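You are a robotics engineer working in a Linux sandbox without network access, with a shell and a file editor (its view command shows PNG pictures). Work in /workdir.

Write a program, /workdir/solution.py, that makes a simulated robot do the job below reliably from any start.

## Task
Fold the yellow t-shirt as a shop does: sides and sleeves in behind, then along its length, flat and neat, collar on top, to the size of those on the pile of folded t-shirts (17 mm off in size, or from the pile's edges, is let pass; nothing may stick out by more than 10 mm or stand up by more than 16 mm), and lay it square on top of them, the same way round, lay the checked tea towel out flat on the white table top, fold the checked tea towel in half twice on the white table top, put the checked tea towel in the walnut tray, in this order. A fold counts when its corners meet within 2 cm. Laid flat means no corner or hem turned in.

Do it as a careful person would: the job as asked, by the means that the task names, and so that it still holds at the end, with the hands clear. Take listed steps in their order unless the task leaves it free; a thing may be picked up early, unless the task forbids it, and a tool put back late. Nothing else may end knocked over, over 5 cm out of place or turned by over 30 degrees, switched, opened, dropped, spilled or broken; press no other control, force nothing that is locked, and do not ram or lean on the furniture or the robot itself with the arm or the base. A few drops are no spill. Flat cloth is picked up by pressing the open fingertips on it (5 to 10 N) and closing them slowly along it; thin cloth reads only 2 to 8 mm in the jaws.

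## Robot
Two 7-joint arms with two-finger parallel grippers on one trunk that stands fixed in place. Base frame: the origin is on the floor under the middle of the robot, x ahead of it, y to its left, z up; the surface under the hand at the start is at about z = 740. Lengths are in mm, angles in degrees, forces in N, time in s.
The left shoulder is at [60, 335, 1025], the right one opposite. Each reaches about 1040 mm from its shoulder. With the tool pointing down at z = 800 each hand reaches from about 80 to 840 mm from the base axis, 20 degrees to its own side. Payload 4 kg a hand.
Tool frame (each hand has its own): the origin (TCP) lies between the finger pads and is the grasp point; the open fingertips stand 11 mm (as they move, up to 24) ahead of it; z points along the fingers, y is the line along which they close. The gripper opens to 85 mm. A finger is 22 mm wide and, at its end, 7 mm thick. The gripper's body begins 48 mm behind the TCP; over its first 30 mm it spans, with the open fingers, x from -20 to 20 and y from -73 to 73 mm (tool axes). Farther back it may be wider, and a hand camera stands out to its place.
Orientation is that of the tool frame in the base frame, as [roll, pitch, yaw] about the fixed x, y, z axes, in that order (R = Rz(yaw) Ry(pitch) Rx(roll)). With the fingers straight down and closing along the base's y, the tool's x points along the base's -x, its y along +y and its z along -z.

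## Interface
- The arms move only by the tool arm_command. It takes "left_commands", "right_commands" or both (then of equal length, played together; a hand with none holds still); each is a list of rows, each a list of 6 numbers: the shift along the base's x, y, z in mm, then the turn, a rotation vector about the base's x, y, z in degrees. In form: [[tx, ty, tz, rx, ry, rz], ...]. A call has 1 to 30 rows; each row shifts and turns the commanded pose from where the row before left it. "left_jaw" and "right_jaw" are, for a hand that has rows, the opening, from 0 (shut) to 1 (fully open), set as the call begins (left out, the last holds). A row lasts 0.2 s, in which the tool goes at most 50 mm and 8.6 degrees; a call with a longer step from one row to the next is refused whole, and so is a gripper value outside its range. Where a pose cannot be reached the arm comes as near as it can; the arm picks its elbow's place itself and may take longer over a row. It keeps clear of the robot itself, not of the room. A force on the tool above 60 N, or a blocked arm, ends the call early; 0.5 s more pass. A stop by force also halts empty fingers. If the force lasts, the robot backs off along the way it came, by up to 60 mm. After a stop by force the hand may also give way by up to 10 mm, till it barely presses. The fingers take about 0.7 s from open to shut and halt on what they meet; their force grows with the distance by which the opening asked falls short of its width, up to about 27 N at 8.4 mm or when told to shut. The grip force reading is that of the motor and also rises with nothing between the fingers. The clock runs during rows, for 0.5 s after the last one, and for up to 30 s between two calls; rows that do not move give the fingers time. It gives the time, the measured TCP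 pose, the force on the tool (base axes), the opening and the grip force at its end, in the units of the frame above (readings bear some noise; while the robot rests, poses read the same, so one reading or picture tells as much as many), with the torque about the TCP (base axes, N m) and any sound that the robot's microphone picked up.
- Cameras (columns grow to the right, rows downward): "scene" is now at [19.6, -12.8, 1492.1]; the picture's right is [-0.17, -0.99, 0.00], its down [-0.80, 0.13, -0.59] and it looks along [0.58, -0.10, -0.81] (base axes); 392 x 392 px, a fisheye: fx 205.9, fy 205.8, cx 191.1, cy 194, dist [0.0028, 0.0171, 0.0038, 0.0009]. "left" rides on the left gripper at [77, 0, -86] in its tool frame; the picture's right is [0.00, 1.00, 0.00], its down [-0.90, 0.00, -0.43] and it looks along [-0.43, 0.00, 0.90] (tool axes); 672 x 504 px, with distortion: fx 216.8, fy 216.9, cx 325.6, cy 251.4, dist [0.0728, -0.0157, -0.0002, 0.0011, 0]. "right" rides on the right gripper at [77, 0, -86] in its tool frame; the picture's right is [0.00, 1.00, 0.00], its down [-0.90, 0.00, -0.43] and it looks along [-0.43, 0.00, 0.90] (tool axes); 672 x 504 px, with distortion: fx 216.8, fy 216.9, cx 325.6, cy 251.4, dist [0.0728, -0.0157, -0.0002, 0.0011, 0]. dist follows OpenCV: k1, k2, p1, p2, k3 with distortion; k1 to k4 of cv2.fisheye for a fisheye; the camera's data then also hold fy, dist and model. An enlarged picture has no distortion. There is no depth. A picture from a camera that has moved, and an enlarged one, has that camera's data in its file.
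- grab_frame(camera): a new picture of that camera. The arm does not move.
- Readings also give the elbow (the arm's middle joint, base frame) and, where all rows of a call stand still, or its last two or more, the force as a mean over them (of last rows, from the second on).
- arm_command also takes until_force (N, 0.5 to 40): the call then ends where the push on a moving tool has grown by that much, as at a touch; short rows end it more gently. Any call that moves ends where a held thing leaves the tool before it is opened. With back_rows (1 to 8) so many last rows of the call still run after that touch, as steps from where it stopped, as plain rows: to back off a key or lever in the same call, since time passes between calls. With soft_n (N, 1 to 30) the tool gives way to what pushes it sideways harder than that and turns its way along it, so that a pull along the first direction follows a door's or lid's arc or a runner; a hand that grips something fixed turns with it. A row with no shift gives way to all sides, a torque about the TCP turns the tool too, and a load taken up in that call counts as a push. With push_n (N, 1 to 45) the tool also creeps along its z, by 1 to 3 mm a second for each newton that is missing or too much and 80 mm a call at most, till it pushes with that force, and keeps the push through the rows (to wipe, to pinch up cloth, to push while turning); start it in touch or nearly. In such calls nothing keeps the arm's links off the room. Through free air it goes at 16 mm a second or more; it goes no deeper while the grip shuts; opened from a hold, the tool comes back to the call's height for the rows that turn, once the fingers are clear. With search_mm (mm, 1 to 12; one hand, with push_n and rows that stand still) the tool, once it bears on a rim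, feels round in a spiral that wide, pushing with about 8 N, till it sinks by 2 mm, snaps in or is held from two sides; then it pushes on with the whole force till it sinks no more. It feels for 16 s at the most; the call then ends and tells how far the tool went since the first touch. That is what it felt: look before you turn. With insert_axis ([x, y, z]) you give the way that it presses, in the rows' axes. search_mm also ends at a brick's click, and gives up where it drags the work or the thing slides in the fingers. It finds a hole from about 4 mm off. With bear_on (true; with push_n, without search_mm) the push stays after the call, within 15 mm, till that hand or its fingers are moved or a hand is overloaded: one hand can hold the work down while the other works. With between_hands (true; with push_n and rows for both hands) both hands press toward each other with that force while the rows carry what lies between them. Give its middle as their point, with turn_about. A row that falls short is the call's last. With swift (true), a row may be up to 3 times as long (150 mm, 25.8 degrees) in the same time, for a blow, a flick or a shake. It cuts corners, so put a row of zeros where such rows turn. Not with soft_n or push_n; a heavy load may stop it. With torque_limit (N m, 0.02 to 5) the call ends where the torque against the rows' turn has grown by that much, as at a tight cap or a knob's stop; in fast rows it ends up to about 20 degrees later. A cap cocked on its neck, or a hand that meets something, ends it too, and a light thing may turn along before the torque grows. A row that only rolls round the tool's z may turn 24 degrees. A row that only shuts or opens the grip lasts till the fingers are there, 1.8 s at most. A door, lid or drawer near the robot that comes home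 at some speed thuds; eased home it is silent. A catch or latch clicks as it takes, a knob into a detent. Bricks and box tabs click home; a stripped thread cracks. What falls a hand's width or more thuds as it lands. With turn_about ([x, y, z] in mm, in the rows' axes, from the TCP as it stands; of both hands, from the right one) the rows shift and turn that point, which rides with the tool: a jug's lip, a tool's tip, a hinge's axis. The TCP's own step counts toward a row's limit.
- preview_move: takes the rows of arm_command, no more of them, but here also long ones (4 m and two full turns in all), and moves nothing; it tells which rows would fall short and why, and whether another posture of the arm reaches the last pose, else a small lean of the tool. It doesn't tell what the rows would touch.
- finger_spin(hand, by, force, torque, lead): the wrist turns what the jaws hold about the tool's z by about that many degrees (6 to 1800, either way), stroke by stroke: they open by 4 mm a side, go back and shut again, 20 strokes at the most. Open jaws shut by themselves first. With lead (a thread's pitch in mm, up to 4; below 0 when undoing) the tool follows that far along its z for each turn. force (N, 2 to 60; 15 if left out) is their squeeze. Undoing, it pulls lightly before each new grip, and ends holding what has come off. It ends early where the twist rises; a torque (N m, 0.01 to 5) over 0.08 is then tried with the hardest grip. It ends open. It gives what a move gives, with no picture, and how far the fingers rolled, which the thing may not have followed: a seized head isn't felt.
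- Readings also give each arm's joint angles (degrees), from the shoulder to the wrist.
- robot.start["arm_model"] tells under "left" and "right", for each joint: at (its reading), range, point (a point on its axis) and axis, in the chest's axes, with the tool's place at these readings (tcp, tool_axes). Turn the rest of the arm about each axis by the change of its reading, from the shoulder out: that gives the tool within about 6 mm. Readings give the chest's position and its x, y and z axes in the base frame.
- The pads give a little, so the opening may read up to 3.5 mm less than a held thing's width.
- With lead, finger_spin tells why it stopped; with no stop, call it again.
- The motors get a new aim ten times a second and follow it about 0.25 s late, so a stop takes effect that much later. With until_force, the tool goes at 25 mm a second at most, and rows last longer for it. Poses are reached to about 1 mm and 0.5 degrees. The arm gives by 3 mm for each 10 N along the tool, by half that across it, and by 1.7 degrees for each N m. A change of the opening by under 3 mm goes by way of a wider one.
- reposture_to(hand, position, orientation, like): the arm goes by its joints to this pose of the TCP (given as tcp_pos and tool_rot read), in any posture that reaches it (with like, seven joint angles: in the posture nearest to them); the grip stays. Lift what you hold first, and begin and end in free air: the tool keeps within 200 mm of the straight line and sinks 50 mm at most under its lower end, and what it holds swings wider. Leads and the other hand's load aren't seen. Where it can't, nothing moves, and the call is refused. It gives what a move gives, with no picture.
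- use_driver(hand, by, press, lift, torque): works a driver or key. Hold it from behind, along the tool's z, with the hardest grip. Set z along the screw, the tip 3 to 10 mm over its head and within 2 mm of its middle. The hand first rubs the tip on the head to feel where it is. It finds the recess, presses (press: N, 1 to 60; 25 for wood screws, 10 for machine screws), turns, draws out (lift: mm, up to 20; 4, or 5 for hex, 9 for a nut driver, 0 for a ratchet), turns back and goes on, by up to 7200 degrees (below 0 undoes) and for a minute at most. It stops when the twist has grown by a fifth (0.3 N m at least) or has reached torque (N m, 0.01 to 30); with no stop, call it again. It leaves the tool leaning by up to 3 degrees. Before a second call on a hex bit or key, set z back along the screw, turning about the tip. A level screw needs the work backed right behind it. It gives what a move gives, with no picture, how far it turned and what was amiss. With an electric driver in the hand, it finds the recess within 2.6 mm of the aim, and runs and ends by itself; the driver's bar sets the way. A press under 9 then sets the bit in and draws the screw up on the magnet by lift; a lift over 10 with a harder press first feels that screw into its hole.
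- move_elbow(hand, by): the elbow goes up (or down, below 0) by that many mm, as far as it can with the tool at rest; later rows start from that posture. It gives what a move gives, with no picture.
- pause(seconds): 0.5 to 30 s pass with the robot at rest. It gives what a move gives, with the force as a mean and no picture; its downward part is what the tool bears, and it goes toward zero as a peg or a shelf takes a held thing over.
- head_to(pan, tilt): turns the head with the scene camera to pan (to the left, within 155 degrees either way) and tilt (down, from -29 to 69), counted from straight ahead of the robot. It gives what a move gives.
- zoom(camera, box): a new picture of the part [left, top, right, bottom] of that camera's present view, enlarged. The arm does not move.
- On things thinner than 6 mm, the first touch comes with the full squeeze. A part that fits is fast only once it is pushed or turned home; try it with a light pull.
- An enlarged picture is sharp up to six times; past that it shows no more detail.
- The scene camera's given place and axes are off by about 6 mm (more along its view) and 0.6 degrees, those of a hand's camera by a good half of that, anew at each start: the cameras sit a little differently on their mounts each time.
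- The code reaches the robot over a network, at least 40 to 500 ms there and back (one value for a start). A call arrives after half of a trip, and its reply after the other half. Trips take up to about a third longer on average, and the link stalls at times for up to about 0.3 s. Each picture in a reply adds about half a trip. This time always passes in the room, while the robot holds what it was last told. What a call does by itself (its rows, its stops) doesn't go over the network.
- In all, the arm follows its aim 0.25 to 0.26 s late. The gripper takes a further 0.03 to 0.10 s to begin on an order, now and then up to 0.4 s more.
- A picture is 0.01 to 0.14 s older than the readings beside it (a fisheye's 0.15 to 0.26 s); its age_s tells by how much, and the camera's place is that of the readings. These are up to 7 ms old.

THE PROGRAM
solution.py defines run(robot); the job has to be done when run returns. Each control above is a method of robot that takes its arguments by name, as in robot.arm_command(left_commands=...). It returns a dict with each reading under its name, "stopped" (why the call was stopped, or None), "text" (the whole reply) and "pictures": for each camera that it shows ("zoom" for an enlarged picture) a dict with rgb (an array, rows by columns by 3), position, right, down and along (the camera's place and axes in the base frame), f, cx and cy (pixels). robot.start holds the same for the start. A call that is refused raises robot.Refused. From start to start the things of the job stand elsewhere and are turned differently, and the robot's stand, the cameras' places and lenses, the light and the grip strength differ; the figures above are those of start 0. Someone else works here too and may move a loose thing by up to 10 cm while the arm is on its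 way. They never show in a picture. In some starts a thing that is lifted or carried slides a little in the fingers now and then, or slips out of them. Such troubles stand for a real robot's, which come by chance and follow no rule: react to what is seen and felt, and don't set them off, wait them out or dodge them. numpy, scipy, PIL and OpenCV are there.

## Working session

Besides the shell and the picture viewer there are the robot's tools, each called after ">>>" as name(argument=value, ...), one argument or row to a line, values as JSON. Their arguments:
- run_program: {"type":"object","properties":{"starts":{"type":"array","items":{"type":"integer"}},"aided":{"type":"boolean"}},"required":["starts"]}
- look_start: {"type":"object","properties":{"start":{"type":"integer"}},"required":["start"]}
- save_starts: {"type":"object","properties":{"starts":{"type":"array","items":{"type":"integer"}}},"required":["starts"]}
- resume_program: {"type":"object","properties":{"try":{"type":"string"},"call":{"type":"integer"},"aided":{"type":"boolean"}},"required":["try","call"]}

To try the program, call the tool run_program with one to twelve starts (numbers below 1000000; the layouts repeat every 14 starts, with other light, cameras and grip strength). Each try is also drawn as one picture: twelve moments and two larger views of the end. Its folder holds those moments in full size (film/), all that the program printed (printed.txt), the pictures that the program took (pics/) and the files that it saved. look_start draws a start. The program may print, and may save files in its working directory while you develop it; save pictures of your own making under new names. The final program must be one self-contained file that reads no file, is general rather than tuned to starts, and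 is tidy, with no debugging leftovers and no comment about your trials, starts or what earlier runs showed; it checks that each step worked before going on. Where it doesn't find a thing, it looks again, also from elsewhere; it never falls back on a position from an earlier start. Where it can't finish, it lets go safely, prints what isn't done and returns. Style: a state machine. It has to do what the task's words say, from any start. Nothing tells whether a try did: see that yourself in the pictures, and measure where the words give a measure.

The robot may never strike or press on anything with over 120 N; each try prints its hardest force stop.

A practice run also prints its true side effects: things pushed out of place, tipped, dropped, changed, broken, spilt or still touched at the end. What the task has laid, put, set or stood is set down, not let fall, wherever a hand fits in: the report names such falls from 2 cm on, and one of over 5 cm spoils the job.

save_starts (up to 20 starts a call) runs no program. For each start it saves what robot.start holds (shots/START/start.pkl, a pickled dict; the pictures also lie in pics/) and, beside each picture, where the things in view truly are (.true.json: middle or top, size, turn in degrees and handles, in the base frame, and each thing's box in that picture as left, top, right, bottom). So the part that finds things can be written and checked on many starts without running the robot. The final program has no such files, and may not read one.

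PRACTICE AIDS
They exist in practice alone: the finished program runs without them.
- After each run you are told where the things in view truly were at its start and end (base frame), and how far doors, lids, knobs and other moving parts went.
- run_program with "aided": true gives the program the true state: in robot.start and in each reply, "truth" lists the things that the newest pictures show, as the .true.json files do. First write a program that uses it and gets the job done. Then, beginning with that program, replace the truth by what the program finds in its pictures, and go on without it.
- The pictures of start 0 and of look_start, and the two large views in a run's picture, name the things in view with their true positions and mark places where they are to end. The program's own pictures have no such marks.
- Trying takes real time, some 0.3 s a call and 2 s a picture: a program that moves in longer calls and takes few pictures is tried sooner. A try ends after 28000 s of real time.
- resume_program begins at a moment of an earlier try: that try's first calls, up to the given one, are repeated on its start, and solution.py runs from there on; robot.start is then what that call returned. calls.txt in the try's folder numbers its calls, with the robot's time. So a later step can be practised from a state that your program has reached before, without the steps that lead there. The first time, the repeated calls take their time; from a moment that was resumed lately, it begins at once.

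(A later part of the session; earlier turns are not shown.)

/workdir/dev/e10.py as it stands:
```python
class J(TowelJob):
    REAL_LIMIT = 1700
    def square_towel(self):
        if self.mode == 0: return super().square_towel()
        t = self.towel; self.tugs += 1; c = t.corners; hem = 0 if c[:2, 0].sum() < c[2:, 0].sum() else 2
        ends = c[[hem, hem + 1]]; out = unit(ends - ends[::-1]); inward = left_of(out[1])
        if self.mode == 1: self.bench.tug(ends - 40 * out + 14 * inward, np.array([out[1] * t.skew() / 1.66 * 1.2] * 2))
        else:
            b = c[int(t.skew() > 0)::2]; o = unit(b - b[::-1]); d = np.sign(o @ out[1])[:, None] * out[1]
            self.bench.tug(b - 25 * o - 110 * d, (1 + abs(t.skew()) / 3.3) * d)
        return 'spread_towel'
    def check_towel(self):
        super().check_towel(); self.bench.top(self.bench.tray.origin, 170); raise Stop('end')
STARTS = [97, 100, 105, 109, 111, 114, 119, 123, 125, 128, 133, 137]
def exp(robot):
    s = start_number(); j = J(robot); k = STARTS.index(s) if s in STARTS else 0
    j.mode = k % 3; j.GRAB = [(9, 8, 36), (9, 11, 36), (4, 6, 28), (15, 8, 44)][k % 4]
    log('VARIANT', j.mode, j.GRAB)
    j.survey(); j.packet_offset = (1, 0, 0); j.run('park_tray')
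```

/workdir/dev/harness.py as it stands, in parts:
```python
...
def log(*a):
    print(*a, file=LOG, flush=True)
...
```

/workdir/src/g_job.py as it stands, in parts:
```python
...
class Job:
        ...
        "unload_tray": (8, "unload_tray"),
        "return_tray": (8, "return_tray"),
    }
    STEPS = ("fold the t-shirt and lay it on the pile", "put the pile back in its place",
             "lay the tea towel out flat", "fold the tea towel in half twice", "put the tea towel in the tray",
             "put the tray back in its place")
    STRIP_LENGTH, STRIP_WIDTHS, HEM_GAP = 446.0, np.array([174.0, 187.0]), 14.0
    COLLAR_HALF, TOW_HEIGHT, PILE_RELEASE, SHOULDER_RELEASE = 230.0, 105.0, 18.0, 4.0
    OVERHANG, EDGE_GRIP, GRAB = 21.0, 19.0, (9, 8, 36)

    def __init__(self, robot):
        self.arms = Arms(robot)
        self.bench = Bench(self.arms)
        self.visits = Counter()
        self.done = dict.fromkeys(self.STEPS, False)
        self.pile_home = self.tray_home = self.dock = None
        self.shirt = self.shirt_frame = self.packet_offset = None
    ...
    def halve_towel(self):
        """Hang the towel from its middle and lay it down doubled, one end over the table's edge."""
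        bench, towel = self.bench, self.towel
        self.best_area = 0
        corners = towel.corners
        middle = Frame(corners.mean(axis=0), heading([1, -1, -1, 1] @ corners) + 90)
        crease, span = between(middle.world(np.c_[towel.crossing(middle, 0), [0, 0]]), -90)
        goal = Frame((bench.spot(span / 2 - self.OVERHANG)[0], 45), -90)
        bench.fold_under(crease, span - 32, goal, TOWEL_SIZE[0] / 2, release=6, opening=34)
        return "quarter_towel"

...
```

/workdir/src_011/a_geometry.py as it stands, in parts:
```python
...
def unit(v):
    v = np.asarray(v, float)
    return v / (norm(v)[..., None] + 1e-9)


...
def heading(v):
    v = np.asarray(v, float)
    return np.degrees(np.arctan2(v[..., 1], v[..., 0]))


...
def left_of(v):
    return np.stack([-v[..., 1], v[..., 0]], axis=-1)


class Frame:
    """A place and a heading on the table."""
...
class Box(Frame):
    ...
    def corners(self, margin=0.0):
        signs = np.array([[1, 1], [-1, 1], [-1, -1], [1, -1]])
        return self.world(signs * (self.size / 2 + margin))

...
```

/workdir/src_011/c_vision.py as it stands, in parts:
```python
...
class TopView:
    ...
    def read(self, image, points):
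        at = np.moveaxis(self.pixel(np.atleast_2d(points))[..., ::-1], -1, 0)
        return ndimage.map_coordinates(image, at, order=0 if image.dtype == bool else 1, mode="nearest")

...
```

```bash
cd /workdir; python3 - <<'E'
p='src/g_job.py'; s=open(p).read()
s=s.replace('''        middle = Frame(corners.mean(axis=0), heading([1, -1, -1, 1] @ corners) + 90)
''','''        lengthwise, crosswise = unit([[1, -1, -1, 1], [1, 1, -1, -1]] @ corners)
        middle = Frame(corners.mean(axis=0), heading(self.SQUARE * left_of(lengthwise) + (1 - self.SQUARE) * crosswise))
''').replace("OVERHANG, EDGE_GRIP, GRAB = 21.0, 19.0, (9, 8, 36)","OVERHANG, EDGE_GRIP, GRAB, SQUARE = 21.0, 19.0, (9, 8, 36), 0.5")
open(p,'w').write(s)
E
./build.sh dev/common.py dev/e10.py; python3 dev/fake5.py 97 | tail -1
cat > dev/r.sh <<'E'
for d in "$@"; do echo "== $d $(grep VARIANT $d/log.txt | cut -c8-)"; grep -E "^(RES|SETBACK|FAULT|NOTE (stroke|lift|trail|beyond|folded|in tray)|STATE square|SPAN|<run)" $d/log.txt | sed "s/NOTE lift \([TF]\).*/L\1/; s/NOTE trail.*/trail/; s/STATE square.*/SQ/; s/NOTE stroke /S/; s/NOTE //; s/, /,/g; s/\(folded? [^ ]* [^ ]*\).*/\1/; s/RES spread_ p[0-9]* c[0-9]* \(0.[0-9]*\) top [0-9]*$/\1/; s/SPAN //" | tr '\n' ' ' | sed 's/RES spread_/\n /g; s/RES/\n /g' | cut -c1-${W:-240}; echo; done
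E
chmod +x dev/r.sh
```

```text
1984 solution.py
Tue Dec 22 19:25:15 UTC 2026
97 sim 139 0 60 48 58 7 11 15
```

>>> run_program(
  starts=[97,100,105,109,111,114,119,123,125,128,133,137],
  aided=true,
)

```text
start 97: the program ran to its end; ended at 301 s after 169 calls; force stops 0; side effects: none; picture: runs/016_start97/film.png
truly, at the start (base frame, mm): yellow t-shirt middle [793.0, 504.0, 773.0], its own corners (two of the hem, then the upper outer ends) [[744.0, 423.0, 742.0], [715.0, 597.0, 745.0], [786.0, 572.0, 741.0], [797.0, 483.0, 741.0]], the middle of its top edge [808.0, 570.0, 742.0], 18% lying open; checked tea towel middle [517.0, 422.0, 762.0], its own corners [[471.0, 445.0, 741.0], [419.0, 394.0, 769.0], [626.0, 414.0, 741.0], [596.0, 528.0, 742.0]], 20% lying open; white table top top [699.0, 110.0, 740.0], turned 90.0 degrees; linen tray top [640.0, 115.0, 746.0], turned -35.0 degrees; walnut tray middle [640.0, 115.0, 755.0], turned -35.0 degrees; nylon collar middle [424.0, 785.0, 745.0], turned -90.0 degrees; domed nut middle [359.0, 795.0, 751.0], turned -90.0 degrees; long brass spacer middle [569.0, 808.0, 773.0], turned -90.0 degrees
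truly, at the end (base frame, mm): yellow t-shirt middle [793.0, 504.0, 773.0], its own corners (two of the hem, then the upper outer ends) [[744.0, 423.0, 742.0], [715.0, 597.0, 745.0], [786.0, 572.0, 741.0], [797.0, 483.0, 741.0]], the middle of its top edge [808.0, 570.0, 742.0], 18% lying open; checked tea towel middle [560.0, 86.0, 742.0], its own corners [[415.0, 284.0, 764.0], [699.0, 297.0, 743.0], [713.0, -129.0, 746.0], [422.0, -125.0, 741.0]], 96% lying open; white table top top [699.0, 110.0, 740.0], turned 90.0 degrees; linen tray top [862.0, -297.0, 746.0], turned -5.0 degrees; folded green t-shirt middle [579.0, -294.0, 750.0], turned 0.0 degrees; folded blue t-shirt middle [572.0, -319.0, 771.0], turned 2.0 degrees
lift_towel: the left hand is empty
lift_towel: the left hand is empty
lift_towel: the left hand is empty
<run_path>.Stop: time spread_towel

start 100: the program ran to its end; ended at 342 s after 178 calls; force stops 0; side effects: none; picture: runs/016_start100/film.png
truly, at the start (base frame, mm): yellow t-shirt middle [799.0, 521.0, 773.0], its own corners (two of the hem, then the upper outer ends) [[773.0, 431.0, 742.0], [699.0, 591.0, 745.0], [774.0, 585.0, 741.0], [808.0, 502.0, 741.0]], the middle of its top edge [796.0, 589.0, 742.0], 18% lying open; checked tea towel middle [511.0, 478.0, 761.0], its own corners [[471.0, 524.0, 741.0], [406.0, 459.0, 750.0], [618.0, 474.0, 741.0], [613.0, 565.0, 741.0]], 20% lying open; white table top top [699.0, 110.0, 740.0], turned 90.0 degrees; linen tray top [693.0, 43.0, 746.0], turned -161.0 degrees; walnut tray middle [693.0, 43.0, 755.0], turned -161.0 degrees; domed nut middle [359.0, 795.0, 751.0], turned -90.0 degrees; nylon collar middle [424.0, 785.0, 745.0], turned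 -90.0 degrees; folded blue t-shirt middle [585.0, -280.0, 771.0], turned 14.0 degrees
truly, at the end (base frame, mm): yellow t-shirt middle [799.0, 521.0, 773.0], its own corners (two of the hem, then the upper outer ends) [[773.0, 431.0, 742.0], [699.0, 591.0, 745.0], [774.0, 585.0, 741.0], [808.0, 502.0, 741.0]], the middle of its top edge [796.0, 589.0, 742.0], 18% lying open; checked tea towel middle [632.0, 129.0, 743.0], its own corners [[774.0, 268.0, 741.0], [813.0, 20.0, 743.0], [426.0, -18.0, 746.0], [427.0, 259.0, 741.0]], 90% lying open; white table top top [699.0, 110.0, 740.0], turned 90.0 degrees; linen tray top [859.0, -296.0, 746.0], turned -85.0 degrees; folded blue t-shirt middle [585.0, -280.0, 771.0], turned 14.0 degrees; folded green t-shirt middle [583.0, -266.0, 750.0], turned 11.0 degrees
<run_path>.Stop: time spread_towel

start 105: the program ran to its end; ended at 304 s after 157 calls; force stops 0; side effects: none; picture: runs/016_start105/film.png
truly, at the start (base frame, mm): yellow t-shirt middle [778.0, 440.0, 773.0], its own corners (two of the hem, then the upper outer ends) [[727.0, 360.0, 742.0], [703.0, 535.0, 745.0], [773.0, 508.0, 741.0], [782.0, 418.0, 741.0]], the middle of its top edge [795.0, 505.0, 742.0], 19% lying open; checked tea towel middle [536.0, 350.0, 763.0], its own corners [[489.0, 358.0, 741.0], [454.0, 304.0, 774.0], [639.0, 329.0, 741.0], [611.0, 456.0, 743.0]], 20% lying open; white table top top [699.0, 10.0, 740.0], turned 90.0 degrees; linen tray top [788.0, -357.0, 746.0], turned 76.0 degrees
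truly, at the end (base frame, mm): yellow t-shirt middle [778.0, 440.0, 773.0], its own corners (two of the hem, then the upper outer ends) [[727.0, 360.0, 742.0], [703.0, 535.0, 745.0], [773.0, 508.0, 741.0], [782.0, 418.0, 741.0]], the middle of its top edge [795.0, 505.0, 742.0], 19% lying open; checked tea towel middle [744.0, 160.0, 745.0], its own corners [[607.0, 255.0, 747.0], [781.0, 232.0, 741.0], [909.0, -21.0, 741.0], [646.0, -27.0, 741.0]], 73% lying open; white table top top [699.0, 10.0, 740.0], turned 90.0 degrees; linen tray top [788.0, -357.0, 746.0], turned 76.0 degrees; walnut tray middle [788.0, -357.0, 755.0], turned 76.0 degrees
<run_path>.Stop: time spread_towel

start 109: the program ran to its end; ended at 346 s after 196 calls; force stops 0; side effects: none; picture: runs/016_start109/film.png
truly, at the start (base frame, mm): yellow t-shirt middle [773.0, 509.0, 773.0], its own corners (two of the hem, then the upper outer ends) [[725.0, 428.0, 742.0], [695.0, 602.0, 745.0], [765.0, 577.0, 741.0], [777.0, 488.0, 741.0]], the middle of its top edge [787.0, 575.0, 742.0], 18% lying open; checked tea towel middle [486.0, 433.0, 760.0], its own corners [[441.0, 463.0, 741.0], [382.0, 403.0, 765.0], [561.0, 391.0, 741.0], [590.0, 528.0, 741.0]], 23% lying open; white table top top [699.0, 110.0, 740.0], turned 90.0 degrees; linen tray top [739.0, -219.0, 746.0], turned 90.0 degrees; folded blue t-shirt middle [475.0, -215.0, 771.0], turned 2.0 degrees; folded green t-shirt middle [481.0, -204.0, 750.0], turned 0.0 degrees
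truly, at the end (base frame, mm): yellow t-shirt middle [773.0, 509.0, 773.0], its own corners (two of the hem, then the upper outer ends) [[725.0, 428.0, 742.0], [695.0, 602.0, 745.0], [765.0, 577.0, 741.0], [777.0, 488.0, 741.0]], the middle of its top edge [787.0, 575.0, 742.0], 18% lying open; checked tea towel middle [797.0, 189.0, 744.0], its own corners [[865.0, 304.0, 741.0], [920.0, 99.0, 741.0], [901.0, 32.0, 741.0], [896.0, 314.0, 741.0]], 50% lying open; white table top top [699.0, 110.0, 740.0], turned 90.0 degrees; linen tray top [739.0, -219.0, 746.0], turned 90.0 degrees; walnut tray middle [739.0, -219.0, 755.0], turned 90.0 degrees
halve_towel: stopped in row 14 (left hand): the held thing left the tool; the commanded pose is now the measured one
lift_towel: stopped in row 1 (left hand): the held thing left the tool; the commanded pose is now the measured one
<run_path>.Stop: time spread_towel

start 111: the program ran to its end; ended at 361 s after 207 calls; force stops 0; side effects: none; picture: runs/016_start111/film.png
truly, at the start (base frame, mm): yellow t-shirt middle [793.0, 504.0, 773.0], its own corners (two of the hem, then the upper outer ends) [[744.0, 423.0, 742.0], [715.0, 598.0, 745.0], [786.0, 573.0, 741.0], [797.0, 483.0, 741.0]], the middle of its top edge [808.0, 570.0, 742.0], 18% lying open; checked tea towel middle [517.0, 422.0, 762.0], its own corners [[471.0, 445.0, 741.0], [418.0, 394.0, 769.0], [626.0, 414.0, 741.0], [596.0, 528.0, 742.0]], 20% lying open; white table top top [699.0, 110.0, 740.0], turned 90.0 degrees; linen tray top [640.0, 115.0, 746.0], turned -35.0 degrees; walnut tray middle [640.0, 115.0, 755.0], turned -35.0 degrees; domed nut middle [359.0, 795.0, 751.0], turned -90.0 degrees; nylon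 collar middle [424.0, 785.0, 745.0], turned -90.0 degrees; long brass spacer middle [569.0, 808.0, 773.0], turned -90.0 degrees; thumb nut middle [359.0, 860.0, 746.0], turned -90.0 degrees; grind wheel middle [424.0, 860.0, 746.0], turned -90.0 degrees
truly, at the end (base frame, mm): yellow t-shirt middle [793.0, 504.0, 773.0], its own corners (two of the hem, then the upper outer ends) [[744.0, 423.0, 742.0], [715.0, 598.0, 745.0], [786.0, 573.0, 741.0], [797.0, 483.0, 741.0]], the middle of its top edge [808.0, 570.0, 742.0], 18% lying open; checked tea towel middle [754.0, 146.0, 752.0], its own corners [[793.0, 257.0, 761.0], [801.0, 248.0, 762.0], [837.0, 248.0, 776.0], [810.0, 248.0, 771.0]], 27% lying open; white table top top [699.0, 110.0, 740.0], turned 90.0 degrees; linen tray top [742.0, 144.0, 746.0], turned -90.0 degrees; walnut tray middle [742.0, 144.0, 755.0], turned -90.0 degrees; folded blue t-shirt middle [573.0, -301.0, 771.0], turned 3.0 degrees; folded green t-shirt middle [579.0, -289.0, 750.0], turned 0.0 degrees
<run_path>.Stop: time check_towel

start 114: the program ran to its end; ended at 297 s after 159 calls; force stops 0; side effects: none; picture: runs/016_start114/film.png
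truly, at the start (base frame, mm): yellow t-shirt middle [799.0, 521.0, 773.0], its own corners (two of the hem, then the upper outer ends) [[773.0, 431.0, 742.0], [699.0, 591.0, 745.0], [774.0, 585.0, 741.0], [808.0, 502.0, 741.0]], the middle of its top edge [796.0, 589.0, 742.0], 18% lying open; checked tea towel middle [511.0, 478.0, 761.0], its own corners [[471.0, 524.0, 741.0], [406.0, 459.0, 750.0], [618.0, 474.0, 741.0], [613.0, 565.0, 741.0]], 20% lying open; white table top top [699.0, 110.0, 740.0], turned 90.0 degrees; linen tray top [693.0, 43.0, 746.0], turned -161.0 degrees; walnut tray middle [693.0, 43.0, 755.0], turned -161.0 degrees
truly, at the end (base frame, mm): yellow t-shirt middle [799.0, 521.0, 773.0], its own corners (two of the hem, then the upper outer ends) [[773.0, 431.0, 742.0], [699.0, 591.0, 745.0], [774.0, 585.0, 741.0], [808.0, 502.0, 741.0]], the middle of its top edge [796.0, 589.0, 742.0], 18% lying open; checked tea towel middle [712.0, 160.0, 750.0], its own corners [[750.0, -105.0, 746.0], [562.0, 102.0, 758.0], [662.0, 349.0, 747.0], [675.0, 280.0, 743.0]], 41% lying open; white table top top [699.0, 110.0, 740.0], turned 90.0 degrees; linen tray top [872.0, -268.0, 746.0], turned -61.0 degrees; walnut tray middle [872.0, -268.0, 755.0], turned -61.0 degrees; folded blue t-shirt middle [585.0, -280.0, 771.0], turned 14.0 degrees; folded green t-shirt middle [583.0, -266.0, 750.0], turned 11.0 degrees
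lift_towel: the left hand is empty
lift_towel: stopped in row 3 (right hand): the held thing left the tool; the commanded pose is now the measured one
<run_path>.Stop: time spread_towel

start 119: the program ran to its end; ended at 329 s after 147 calls; force stops 0; side effects: none; picture: runs/016_start119/film.png
truly, at the start (base frame, mm): yellow t-shirt middle [778.0, 440.0, 773.0], its own corners (two of the hem, then the upper outer ends) [[727.0, 360.0, 742.0], [703.0, 535.0, 745.0], [773.0, 508.0, 741.0], [782.0, 418.0, 741.0]], the middle of its top edge [795.0, 505.0, 742.0], 19% lying open; checked tea towel middle [536.0, 350.0, 763.0], its own corners [[489.0, 358.0, 741.0], [454.0, 304.0, 774.0], [639.0, 329.0, 741.0], [611.0, 456.0, 743.0]], 20% lying open; white table top top [699.0, 10.0, 740.0], turned 90.0 degrees; linen tray top [788.0, -357.0, 746.0], turned 76.0 degrees; long brass spacer middle [569.0, 708.0, 773.0], turned -90.0 degrees; nylon collar middle [424.0, 685.0, 745.0], turned -90.0 degrees; domed nut middle [359.0, 695.0, 751.0], turned -90.0 degrees; long brass spacer middle [569.0, 758.0, 773.0], turned -90.0 degrees; iron bridge middle [489.0, 760.0, 748.0], turned -90.0 degrees; burr spindle middle [569.0, 810.0, 820.0], turned -90.0 degrees; pin block middle [569.0, 760.0, 752.0], turned -90.0 degrees
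truly, at the end (base frame, mm): yellow t-shirt middle [778.0, 440.0, 773.0], its own corners (two of the hem, then the upper outer ends) [[727.0, 360.0, 742.0], [703.0, 535.0, 745.0], [773.0, 508.0, 741.0], [782.0, 418.0, 741.0]], the middle of its top edge [795.0, 505.0, 742.0], 19% lying open; checked tea towel middle [675.0, 129.0, 742.0], its own corners [[889.0, -22.0, 742.0], [893.0, 271.0, 742.0], [463.0, 277.0, 741.0], [468.0, -18.0, 749.0]], 98% lying open; white table top top [699.0, 10.0, 740.0], turned 90.0 degrees; linen tray top [788.0, -357.0, 746.0], turned 76.0 degrees; domed nut middle [359.0, 695.0, 751.0], turned -90.0 degrees; nylon collar middle [424.0, 685.0, 745.0], turned -90.0 degrees; long brass spacer middle [569.0, 708.0, 773.0], turned -90.0 degrees; thumb nut middle [359.0, 760.0, 746.0], turned -90.0 degrees; grind wheel middle [424.0, 760.0, 746.0], turned -90.0 degrees; folded blue t-shirt middle [511.0, -268.0, 771.0], turned -2.0 degrees; iron bridge middle [489.0, 760.0, 748.0], turned -90.0 degrees; long brass spacer middle [569.0, 758.0, 773.0], turned -90.0 degrees; folded green t-shirt middle [521.0, -258.0, 750.0], turned -5.0 degrees; thumb nut middle [359.0, 820.0, 746.0], turned -90.0 degrees; burr spindle middle [569.0, 810.0, 820.0], turned -90.0 degrees; pin block middle [569.0, 760.0, 752.0], turned -90.0 degrees
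<run_path>.Stop: time spread_towel

start 123: the program ran to its end; ended at 368 s after 166 calls; force stops 0; side effects: none; picture: runs/016_start123/film.png
truly, at the start (base frame, mm): yellow t-shirt middle [773.0, 509.0, 773.0], its own corners (two of the hem, then the upper outer ends) [[725.0, 428.0, 742.0], [695.0, 602.0, 745.0], [765.0, 577.0, 741.0], [777.0, 488.0, 741.0]], the middle of its top edge [787.0, 575.0, 742.0], 18% lying open; checked tea towel middle [486.0, 433.0, 760.0], its own corners [[441.0, 463.0, 741.0], [382.0, 403.0, 765.0], [561.0, 391.0, 741.0], [590.0, 528.0, 741.0]], 23% lying open; white table top top [699.0, 110.0, 740.0], turned 90.0 degrees; linen tray top [739.0, -219.0, 746.0], turned 90.0 degrees; folded blue t-shirt middle [475.0, -215.0, 771.0], turned 2.0 degrees; folded green t-shirt middle [481.0, -204.0, 750.0], turned 0.0 degrees; nylon collar middle [424.0, 785.0, 745.0], turned -90.0 degrees; domed nut middle [359.0, 795.0, 751.0], turned -90.0 degrees; long brass spacer middle [569.0, 808.0, 773.0], turned -90.0 degrees; grind wheel middle [424.0, 860.0, 746.0], turned -90.0 degrees
truly, at the end (base frame, mm): yellow t-shirt middle [773.0, 509.0, 773.0], its own corners (two of the hem, then the upper outer ends) [[725.0, 428.0, 742.0], [695.0, 602.0, 745.0], [765.0, 577.0, 741.0], [777.0, 488.0, 741.0]], the middle of its top edge [787.0, 575.0, 742.0], 18% lying open; checked tea towel middle [769.0, 153.0, 748.0], its own corners [[903.0, 271.0, 747.0], [909.0, 267.0, 741.0], [537.0, 124.0, 741.0], [705.0, 62.0, 756.0]], 42% lying open; white table top top [699.0, 110.0, 740.0], turned 90.0 degrees; linen tray top [739.0, -219.0, 746.0], turned 90.0 degrees; walnut tray middle [739.0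, -219.0, 755.0], turned 90.0 degrees
<run_path>.Stop: time spread_towel

start 125: the program ran to its end; ended at 368 s after 187 calls; force stops 0; side effects: none; picture: runs/016_start125/film.png
truly, at the start (base frame, mm): yellow t-shirt middle [793.0, 504.0, 773.0], its own corners (two of the hem, then the upper outer ends) [[744.0, 423.0, 742.0], [715.0, 597.0, 745.0], [786.0, 572.0, 741.0], [797.0, 483.0, 741.0]], the middle of its top edge [808.0, 570.0, 742.0], 18% lying open; checked tea towel middle [517.0, 422.0, 762.0], its own corners [[471.0, 445.0, 741.0], [419.0, 394.0, 769.0], [626.0, 414.0, 741.0], [596.0, 528.0, 742.0]], 20% lying open; white table top top [699.0, 110.0, 740.0], turned 90.0 degrees; linen tray top [640.0, 115.0, 746.0], turned -35.0 degrees; long brass spacer middle [569.0, 808.0, 773.0], turned -90.0 degrees; nylon collar middle [424.0, 785.0, 745.0], turned -90.0 degrees; domed nut middle [359.0, 795.0, 751.0], turned -90.0 degrees; long brass spacer middle [569.0, 858.0, 773.0], turned -90.0 degrees; iron bridge middle [489.0, 860.0, 748.0], turned -90.0 degrees; pin block middle [569.0, 860.0, 752.0], turned -90.0 degrees; burr spindle middle [569.0, 910.0, 820.0], turned -90.0 degrees; grind wheel middle [424.0, 860.0, 746.0], turned -90.0 degrees
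truly, at the end (base frame, mm): yellow t-shirt middle [793.0, 504.0, 773.0], its own corners (two of the hem, then the upper outer ends) [[744.0, 423.0, 742.0], [715.0, 597.0, 745.0], [786.0, 572.0, 741.0], [797.0, 483.0, 741.0]], the middle of its top edge [808.0, 570.0, 742.0], 18% lying open; checked tea towel middle [572.0, 126.0, 756.0], its own corners [[621.0, 165.0, 748.0], [565.0, 153.0, 762.0], [560.0, 190.0, 744.0], [613.0, 106.0, 741.0]], 20% lying open; white table top top [699.0, 110.0, 740.0], turned 90.0 degrees; linen tray top [861.0, -298.0, 746.0], turned -5.0 degrees; folded blue t-shirt middle [573.0, -301.0, 771.0], turned 3.0 degrees; nylon collar middle [424.0, 785.0, 745.0], turned -90.0 degrees; domed nut middle [359.0, 795.0, 751.0], turned -90.0 degrees; folded green t-shirt middle [579.0, -289.0, 750.0], turned 0.0 degrees; long brass spacer middle [569.0, 808.0, 773.0], turned -90.0 degrees; thumb nut middle [359.0, 860.0, 746.0], turned -90.0 degrees; grind wheel middle [424.0, 860.0, 746.0], turned -90.0 degrees
lift_towel: stopped in row 14 (right hand): the held thing left the tool; the commanded pose is now the measured one
<run_path>.Stop: time spread_towel

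start 128: the program ran to its end; ended at 357 s after 176 calls; force stops 0; side effects: none; picture: runs/016_start128/film.png
truly, at the start (base frame, mm): yellow t-shirt middle [799.0, 521.0, 773.0], its own corners (two of the hem, then the upper outer ends) [[773.0, 430.0, 742.0], [699.0, 591.0, 745.0], [774.0, 585.0, 741.0], [808.0, 502.0, 741.0]], the middle of its top edge [796.0, 588.0, 742.0], 18% lying open; checked tea towel middle [511.0, 478.0, 761.0], its own corners [[471.0, 524.0, 741.0], [406.0, 459.0, 750.0], [619.0, 474.0, 741.0], [613.0, 565.0, 741.0]], 20% lying open; white table top top [699.0, 110.0, 740.0], turned 90.0 degrees; linen tray top [693.0, 42.0, 746.0], turned -161.0 degrees; nylon collar middle [424.0, 785.0, 745.0], turned -90.0 degrees; domed nut middle [359.0, 795.0, 751.0], turned -90.0 degrees; long brass spacer middle [569.0, 808.0, 773.0], turned -90.0 degrees; long brass spacer middle [569.0, 858.0, 773.0], turned -90.0 degrees; grind wheel middle [424.0, 860.0, 746.0], turned -90.0 degrees; iron bridge middle [489.0, 860.0, 748.0], turned -90.0 degrees; thumb nut middle [359.0, 860.0, 746.0], turned -90.0 degrees; burr spindle middle [569.0, 910.0, 820.0], turned -90.0 degrees; pin block middle [569.0, 860.0, 752.0], turned -90.0 degrees; coil spring middle [424.0, 930.0, 748.0], turned -90.0 degrees; thumb nut middle [359.0, 920.0, 746.0], turned -90.0 degrees
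truly, at the end (base frame, mm): yellow t-shirt middle [799.0, 521.0, 773.0], its own corners (two of the hem, then the upper outer ends) [[773.0, 430.0, 742.0], [699.0, 591.0, 745.0], [774.0, 585.0, 741.0], [808.0, 502.0, 741.0]], the middle of its top edge [796.0, 588.0, 742.0], 18% lying open; checked tea towel middle [620.0, 124.0, 742.0], its own corners [[833.0, -21.0, 751.0], [799.0, 256.0, 741.0], [434.0, 269.0, 741.0], [431.0, -16.0, 741.0]], 93% lying open; white table top top [699.0, 110.0, 740.0], turned 90.0 degrees; linen tray top [861.0, -299.0, 746.0], turned -85.0 degrees; folded blue t-shirt middle [585.0, -280.0, 771.0], turned 14.0 degrees; folded green t-shirt middle [583.0, -266.0, 750.0], turned 11.0 degrees
<run_path>.Stop: time spread_towel

start 133: the program ran to its end; ended at 327 s after 175 calls; force stops 0; side effects: none; picture: runs/016_start133/film.png
truly, at the start (base frame, mm): yellow t-shirt middle [778.0, 440.0, 773.0], its own corners (two of the hem, then the upper outer ends) [[727.0, 360.0, 742.0], [703.0, 535.0, 745.0], [773.0, 508.0, 741.0], [782.0, 419.0, 741.0]], the middle of its top edge [795.0, 505.0, 742.0], 19% lying open; checked tea towel middle [536.0, 351.0, 763.0], its own corners [[489.0, 358.0, 741.0], [454.0, 304.0, 774.0], [639.0, 329.0, 741.0], [611.0, 456.0, 743.0]], 20% lying open; white table top top [699.0, 10.0, 740.0], turned 90.0 degrees; linen tray top [788.0, -356.0, 746.0], turned 76.0 degrees; nylon collar middle [424.0, 685.0, 745.0], turned -90.0 degrees; long brass spacer middle [569.0, 708.0, 773.0], turned -90.0 degrees; domed nut middle [359.0, 695.0, 751.0], turned -90.0 degrees; folded blue t-shirt middle [511.0, -268.0, 771.0], turned -2.0 degrees; long brass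 spacer middle [569.0, 758.0, 773.0], turned -90.0 degrees
truly, at the end (base frame, mm): yellow t-shirt middle [778.0, 440.0, 773.0], its own corners (two of the hem, then the upper outer ends) [[727.0, 360.0, 742.0], [703.0, 535.0, 745.0], [773.0, 508.0, 741.0], [782.0, 419.0, 741.0]], the middle of its top edge [795.0, 505.0, 742.0], 19% lying open; checked tea towel middle [564.0, 143.0, 742.0], its own corners [[340.0, 260.0, 732.0], [398.0, -9.0, 759.0], [789.0, 16.0, 741.0], [759.0, 305.0, 741.0]], 95% lying open; white table top top [699.0, 10.0, 740.0], turned 90.0 degrees; linen tray top [788.0, -356.0, 746.0], turned 76.0 degrees; domed nut middle [359.0, 695.0, 751.0], turned -90.0 degrees; nylon collar middle [424.0, 685.0, 745.0], turned -90.0 degrees; long brass spacer middle [569.0, 708.0, 773.0], turned -90.0 degrees; thumb nut middle [359.0, 760.0, 746.0], turned -90.0 degrees; grind wheel middle [424.0, 760.0, 746.0], turned -90.0 degrees; folded blue t-shirt middle [511.0, -268.0, 771.0], turned -2.0 degrees; iron bridge middle [489.0, 760.0, 748.0], turned -90.0 degrees; long brass spacer middle [569.0, 758.0, 773.0], turned -90.0 degrees; folded green t-shirt middle [522.0, -258.0, 750.0], turned -5.0 degrees; thumb nut middle [359.0, 820.0, 746.0], turned -90.0 degrees; burr spindle middle [569.0, 810.0, 820.0], turned -90.0 degrees; pin block middle [569.0, 760.0, 752.0], turned -90.0 degrees
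<run_path>.Stop: time spread_towel

start 137: the program ran to its end; ended at 352 s after 166 calls; force stops 0; side effects: none; picture: runs/016_start137/film.png
truly, at the start (base frame, mm): yellow t-shirt middle [773.0, 509.0, 773.0], its own corners (two of the hem, then the upper outer ends) [[725.0, 428.0, 742.0], [695.0, 602.0, 745.0], [765.0, 577.0, 741.0], [777.0, 488.0, 741.0]], the middle of its top edge [787.0, 575.0, 742.0], 18% lying open; checked tea towel middle [486.0, 433.0, 760.0], its own corners [[441.0, 463.0, 741.0], [382.0, 403.0, 765.0], [561.0, 391.0, 741.0], [590.0, 528.0, 741.0]], 23% lying open; white table top top [699.0, 110.0, 740.0], turned 90.0 degrees; linen tray top [739.0, -219.0, 746.0], turned 90.0 degrees; folded blue t-shirt middle [475.0, -215.0, 771.0], turned 2.0 degrees; folded green t-shirt middle [481.0, -204.0, 750.0], turned 0.0 degrees
truly, at the end (base frame, mm): yellow t-shirt middle [773.0, 509.0, 773.0], its own corners (two of the hem, then the upper outer ends) [[725.0, 428.0, 742.0], [695.0, 602.0, 745.0], [765.0, 577.0, 741.0], [777.0, 488.0, 741.0]], the middle of its top edge [787.0, 575.0, 742.0], 18% lying open; checked tea towel middle [470.0, 138.0, 741.0], its own corners [[325.0, 240.0, 724.0], [611.0, 246.0, 741.0], [613.0, 242.0, 741.0], [326.0, 233.0, 721.0]], 50% lying open; white table top top [699.0, 110.0, 740.0], turned 90.0 degrees; linen tray top [739.0, -219.0, 746.0], turned 90.0 degrees; folded blue t-shirt middle [475.0, -215.0, 771.0], turned 2.0 degrees; folded green t-shirt middle [481.0, -204.0, 750.0], turned 0.0 degrees; walnut tray middle [739.0, -219.0, 755.0], turned 90.0 degrees
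<run_path>.Stop: time quarter_towel
```

```bash
cd /workdir; dev/r.sh runs/016_*
```

```text
== runs/016_start100  1 (9, 11, 36)
0.2 trail 0.27 trail 0.37 LF 435 0.56 LT 192 0.84 LT LT 237 
  p6 c122 0.87 top 28 sides [-29,-33,-89,-13] z [1,1,3,1] D -4 vis 86 [-14,-40,-16,-59] [-5,16,12,4] D 0 LT 362 
  p7 c140 0.94 top 23 sides [-21,-32,-19,-61] z [1,1,6,1] D 87 vis 93 [-30,-10,-61,-5] [11,22,0,16] D 51 LT 202 
  p8 c160 0.95 top 15 sides [-50,-31,-13,-23] z [1,4,6,1] D 62 vis 93 [-8,-52,-25,-17] [7,23,3,12] D 10 LT 221 <run_path>.Stop: time spread_towel 

== runs/016_start105  2 (4, 6, 28)
0.2 trail 0.38 LF 409 0.45 LT 202 0.63 LT LT 186 0.63 LT 220 0.7 LT LT 218 0.7 LT 220 <run_path>.Stop: time spread_towel 

== runs/016_start109  0 (15, 8, 44)
0.23 trail 0.35 LT 192 0.51 LT LT 304 0.73 LT 236 
  p5 c108 0.95 top 15 sides [-12,-12,-16,-18] z [1,1,4,1] D 8 vis 93 [-30,-22,-21,-12] [0,10,7,9] D 6 S0 S2 
  p6 c127 0.98 top 9 sides [-4,-4,-5,-10] z [1,1,5,1] D 9 vis 96 [-19,-10,-12,-6] [1,5,5,3] D 5 SETBACK halve_towel stopped in row 14 (left hand): the held thing left the tool; the commanded pose is now the measured one 0.5 LT SETBACK lift_

== runs/016_start111  1 (9, 8, 36)
0.2 trail 0.29 LT 406 0.44 LT 452 0.59 LT 245 
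  p5 c102 0.97 top 12 sides [-16,-6,-5,-11] z [1,1,10,1] D 6 vis 95 [-19,-21,-3,-7] [3,3,4,3] D -13 S0 S2 
  p6 c121 0.97 top 13 sides [-6,0,-13,-14] z [1,3,6,1] D 0 vis 96 [-22,-12,-1,-16] [3,5,7,2] D -4 S0 S3 
  p7 c140 0.99 top 6 sides [-4,-1,-2,-10] z [1,4,6,1] D 0 vis 97 [-15,-10,-3,-7] [3,2,4,1] D -6 
  quarter p9 c155 0.51 top 8 [0,-9,-3] [0,-3,-7] x [329,329,620,620] folded? [2,-5] [7,-2] beyond [7,11] 
  fetch_t p10 c164 0.26 top 16 rel [[-4,-3,7],[5,-3,1],[4,0,5],[-5,6,4]] MAX 14 mean [621,245] folded? [-4,-8] [2,-2] 
  fetch_t p11 c180 0.26 top 16 rel [[-4,-3,7],[5,-3,1],[4,0,5],[-5,6,4]] MAX 14 mean [621,245] folded? [-3,-7] [3,-2] <run_path>.Stop: time check_towel 

== runs/016_start114  2 (9, 11, 36)
0.2 trail 0.27 trail 0.36 LF SETBACK lift_towel the left hand is empty 0.18 trail SETBACK lift_towel stopped in row 3 (right hand): the held thing left the tool; the commanded pose is now the measured one 0.19 trail 0.38 LT 230 0.41 LT 391 

== runs/016_start119  0 (4, 6, 28)
0.2 trail 0.49 LT 263 0.72 LT LT 362 
  p4 c78 0.96 top 20 sides [-1,-1,-18,-25] z [1,2,1,12] D 10 vis 94 [-27,-8,-7,-32] [10,8,4,4] D -9 S0 S2 
  p5 c94 0.98 top 12 sides [0,-6,-4,-15] z [1,3,1,12] D 1 vis 95 [-19,-6,-11,-15] [10,1,0,2] D -2 S0 S3 
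  p6 c110 0.98 top 10 sides [0,-8,-2,-8] z [1,2,1,10] D 1 vis 96 [-13,-4,-14,-10] [10,1,-1,-2] D -2 LT 251 
  p7 c133 0.97 top 22 sides [-6,-34,-3,-4] z [5,1,1,9] D -9 vis 96 [-12,-14,-26,-9] [12,-1,0,14] D 13 S0 S2 <run_path>.Stop: time spread_towel 

== runs/016_start123  1 (15, 8, 44)
0.23 trail 0.35 LF 462 0.55 LT 225 
  p4 c78 0.97 top 14 sides [-11,-4,-31,-7] z [2,3,12,1] D 15 vis 95 [-12,-18,-15,-34] [16,4,6,8] D 11 S0 S2 
  p5 c97 0.98 top 16 sides [-3,-9,-22,-6] z [1,1,8,1] D 22 vis 96 [-16,-26,-16,-10] [9,8,12,0] D 18 SQ 
  p6 c107 0.99 top 10 sides [-5,-9,-5,-6] z [1,1,8,1] D 10 vis 97 [-16,-10,-16,-9] [9,5,6,0] D 6 S0 S2 
  p7 c126 0.98 top 10 sides [0,-6,-7,-7] z [1,1,10,1] D 14 vis 96 [-15,-12,-14,-6] [7,3,5,2] D 8 
  quarter p9 c139 0.52 top 17 [-7,56,-10] [2,8,1] x [333,340,622,624] folded? [2,-3] [12,4] beyond [6,5] 
  fetch_t p10 c148 0.26 top 34 rel [[39,31,7],[44,35,1],[43,27,1],[-125,-93,12]] MAX 212 mean [577,209] folded? [-4,-4] [0,19] FAULT towel fold 
  unload_ p11 c150 0.26 top 34 rel [[39,31,7],[44,35,1],[43,27,1],[-125,-93,12]] MAX 212 mean [577,209] 0.26 LT 172 <run_path>.Stop: time spread_towel 

== runs/016_start125  2 (9, 8, 36)
0.2 trail 0.51 LF 486 0.57 LT 465 0.59 LT 209 
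  p5 c100 0.9 top 27 sides [-8,-69,-15,-26] z [12,1,1,6] D 36 vis 90 [-40,-20,-24,-8] [1,1,15,0] D -13 LT 345 
  p6 c115 0.95 top 28 sides [-24,-56,-9,-3] z [8,1,7,7] D 54 vis 95 [-59,-11,-6,-9] [25,2,4,6] D -41 LT 224 
  p7 c133 0.98 top 12 sides [-5,-10,-13,0] z [6,11,2,3] D 14 vis 97 [-9,-9,-21,-18] [5,5,13,2] D -16 S0 S2 
  p8 c152 0.99 top 8 sides [-4,-3,-6,-9] z [7,8,3,5] D -1 vis 96 [-9,-10,-15,-7] [6,-1,-4,8] D 1 
  quarter p10 c168 0.5 top 16 [6,-7,13] [-2,4,27] x [329,331,613,619] folded? [1,-8] [8,-4] FAULT towel fold 0.5 LT SETBACK lift_towel stopped in row 14 (right hand): the held thing left the tool; the commanded pose is now the measured one 

== runs/016_start128  0 (9, 11, 36)
0.2 trail 0.28 LF 518 0.59 LT 210 
  p4 c89 0.9 top 23 sides [-22,-33,1,-65] z [5,1,1,1] D 9 vis 88 [-13,0,-35,-42] [1,4,2,-7] D -18 LT 244 
  p5 c109 0.9 top 19 sides [-4,-82,-11,-39] z [4,3,10,1] D -27 vis 88 [-54,-12,-31,-9] [0,-3,6,5] D 12 LT 229 
  p6 c127 0.93 top 18 sides [-25,-38,-1,-42] z [4,1,1,1] D 7 vis 91 [-20,-2,-30,-33] [0,5,5,2] D -2 S0 S2 
  p7 c146 0.92 top 9 sides [-6,-47,0,-40] z [5,3,1,1] D -7 vis 90 [-31,-5,-29,-12] [-4,1,-2,2] D 6 S0 S2 
  p8 c165 0.92 top 11 sides [-14,-45,0,-40] z [10,3,1,1] D -1 vis 90 [-31,-4,-21,-19] [-5,3,2,-5] D -4 LT 238 <run_path>.Stop: time spread_towel 

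== runs/016_start133  1 (4, 6, 28)
0.2 trail 0.37 LF 429 0.56 LT 224 
  p4 c78 0.95 top 16 sides [-10,-26,-6,-5] z [1,16,5,1] D 18 vis 94 [-37,-12,-13,-12] [10,4,7,5] D -24 S0 S2 
  p5 c97 0.96 top 9 sides [-1,-10,-7,-8] z [1,9,1,2] D 0 vis 95 [-13,-7,-20,-12] [-2,6,3,2] D 1 S2 
  p6 c109 0.98 top 8 sides [0,-2,-5,-9] z [1,8,2,2] D -4 vis 96 [-15,-5,-12,-9] [-2,5,4,0] D 2 
  quarter p8 c123 0.5 top 23 [2,-11,-5] [-6,-29,-20] x [328,330,614,620] folded? [3,-4] [17,4] FAULT towel fold 0.5 LT 237 0.49 LT 241 
  p11 c161 0.98 top 20 sides [-18,-26,-4,-12] z [1,20,1,1] D 36 vis 96 [-34,-10,-19,-10] [20,4,7,7] D -34 S0 S2 <run_path>.Stop: time spread_towel 

== runs/016_start137  2 (15, 8, 44)
0.23 trail 0.28 LF 338 0.66 LT 341 
  p4 c75 0.89 top 15 sides [-4,-97,-1,-101] z [3,12,3,1] D 5 vis 88 [-55,-3,-62,2] [6,4,-2,-1] D 4 LT 243 
  p5 c96 0.98 top 11 sides [1,-6,-14,-6] z [1,1,6,1] D 8 vis 96 [-10,-3,-8,-19] [2,0,1,6] D 9 S0 S2 
  p6 c115 0.94 top 10 sides [-2,-27,-3,-18] z [1,1,3,1] D 41 vis 92 [-21,-7,-29,-7] [2,4,2,2] D 41 SQ 
  p7 c125 0.96 top 10 sides [-2,-15,-3,-21] z [1,1,3,1] D 36 vis 95 [-25,-8,-18,-7] [2,6,5,5] D 36 SQ 
  p8 c135 0.97 top 12 sides [-1,-12,-1,-21] z [1,1,3,1] D 32 vis 96 [-24,-6,-17,-6] [1,6,6,7] D 32 S0 S2 
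  p9 c154 0.97 top 8 sides [0,-8,-5,-9] z [1,1,4,1] D 15 vis 96 [-13,-9,-12,-7] [2,0,3,6] D 15 <run_path>.Stop: time quarter_towel 

== runs/016_start97  0 (9, 8, 36)
0.2 trail 0.3 LF SETBACK lift_towel the left hand is empty 0.29 LF SETBACK lift_towel the left hand is empty 0.29 LT SETBACK lift_towel the left hand is empty 0.31 trail 0.31 LF 416 0.73 LT 377 <run_path>.Stop: time spread_towel 
```

```bash
cd /workdir && wc -l src/*.py dev/*.py && ls runs | tail -30
```

```text
   112 src/a_geometry.py
   338 src/b_motion.py
   271 src/c_vision.py
   156 src/d_towel_vision.py
    79 src/e_shirt_vision.py
   413 src/f_handling.py
   488 src/g_job.py
    62 dev/common.py
    61 dev/e1.py
    19 dev/e10.py
   104 dev/e2.py
    81 dev/e3.py
    95 dev/e4.py
    26 dev/e5.py
    72 dev/e6.py
    26 dev/e7.py
    65 dev/e8.py
    41 dev/e9.py
    30 dev/fake.py
    22 dev/fake2.py
    39 dev/fake3.py
    56 dev/fake4.py
    25 dev/fake5.py
    25 dev/grips.py
    46 dev/harness.py
    76 dev/lib0.py
    24 dev/off.py
    23 dev/t1.py
     9 dev/t2.py
    19 dev/t3.py
    11 dev/t4.py
    11 dev/t5.py
    26 dev/t6.py
    22 dev/t7.py
    12 dev/t8.py
    15 dev/w.py
  3000 total
010_start52
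010_start53
011_start55
011_start58
011_start63
011_start67
011_start69
011_start72
011_start77
011_start81
011_start83
011_start86
011_start91
011_start95
012_start67
013_start67
014_start67
015_start67
016_start100
016_start105
016_start109
016_start111
016_start114
016_start119
016_start123
016_start125
016_start128
016_start133
016_start137
016_start97
```

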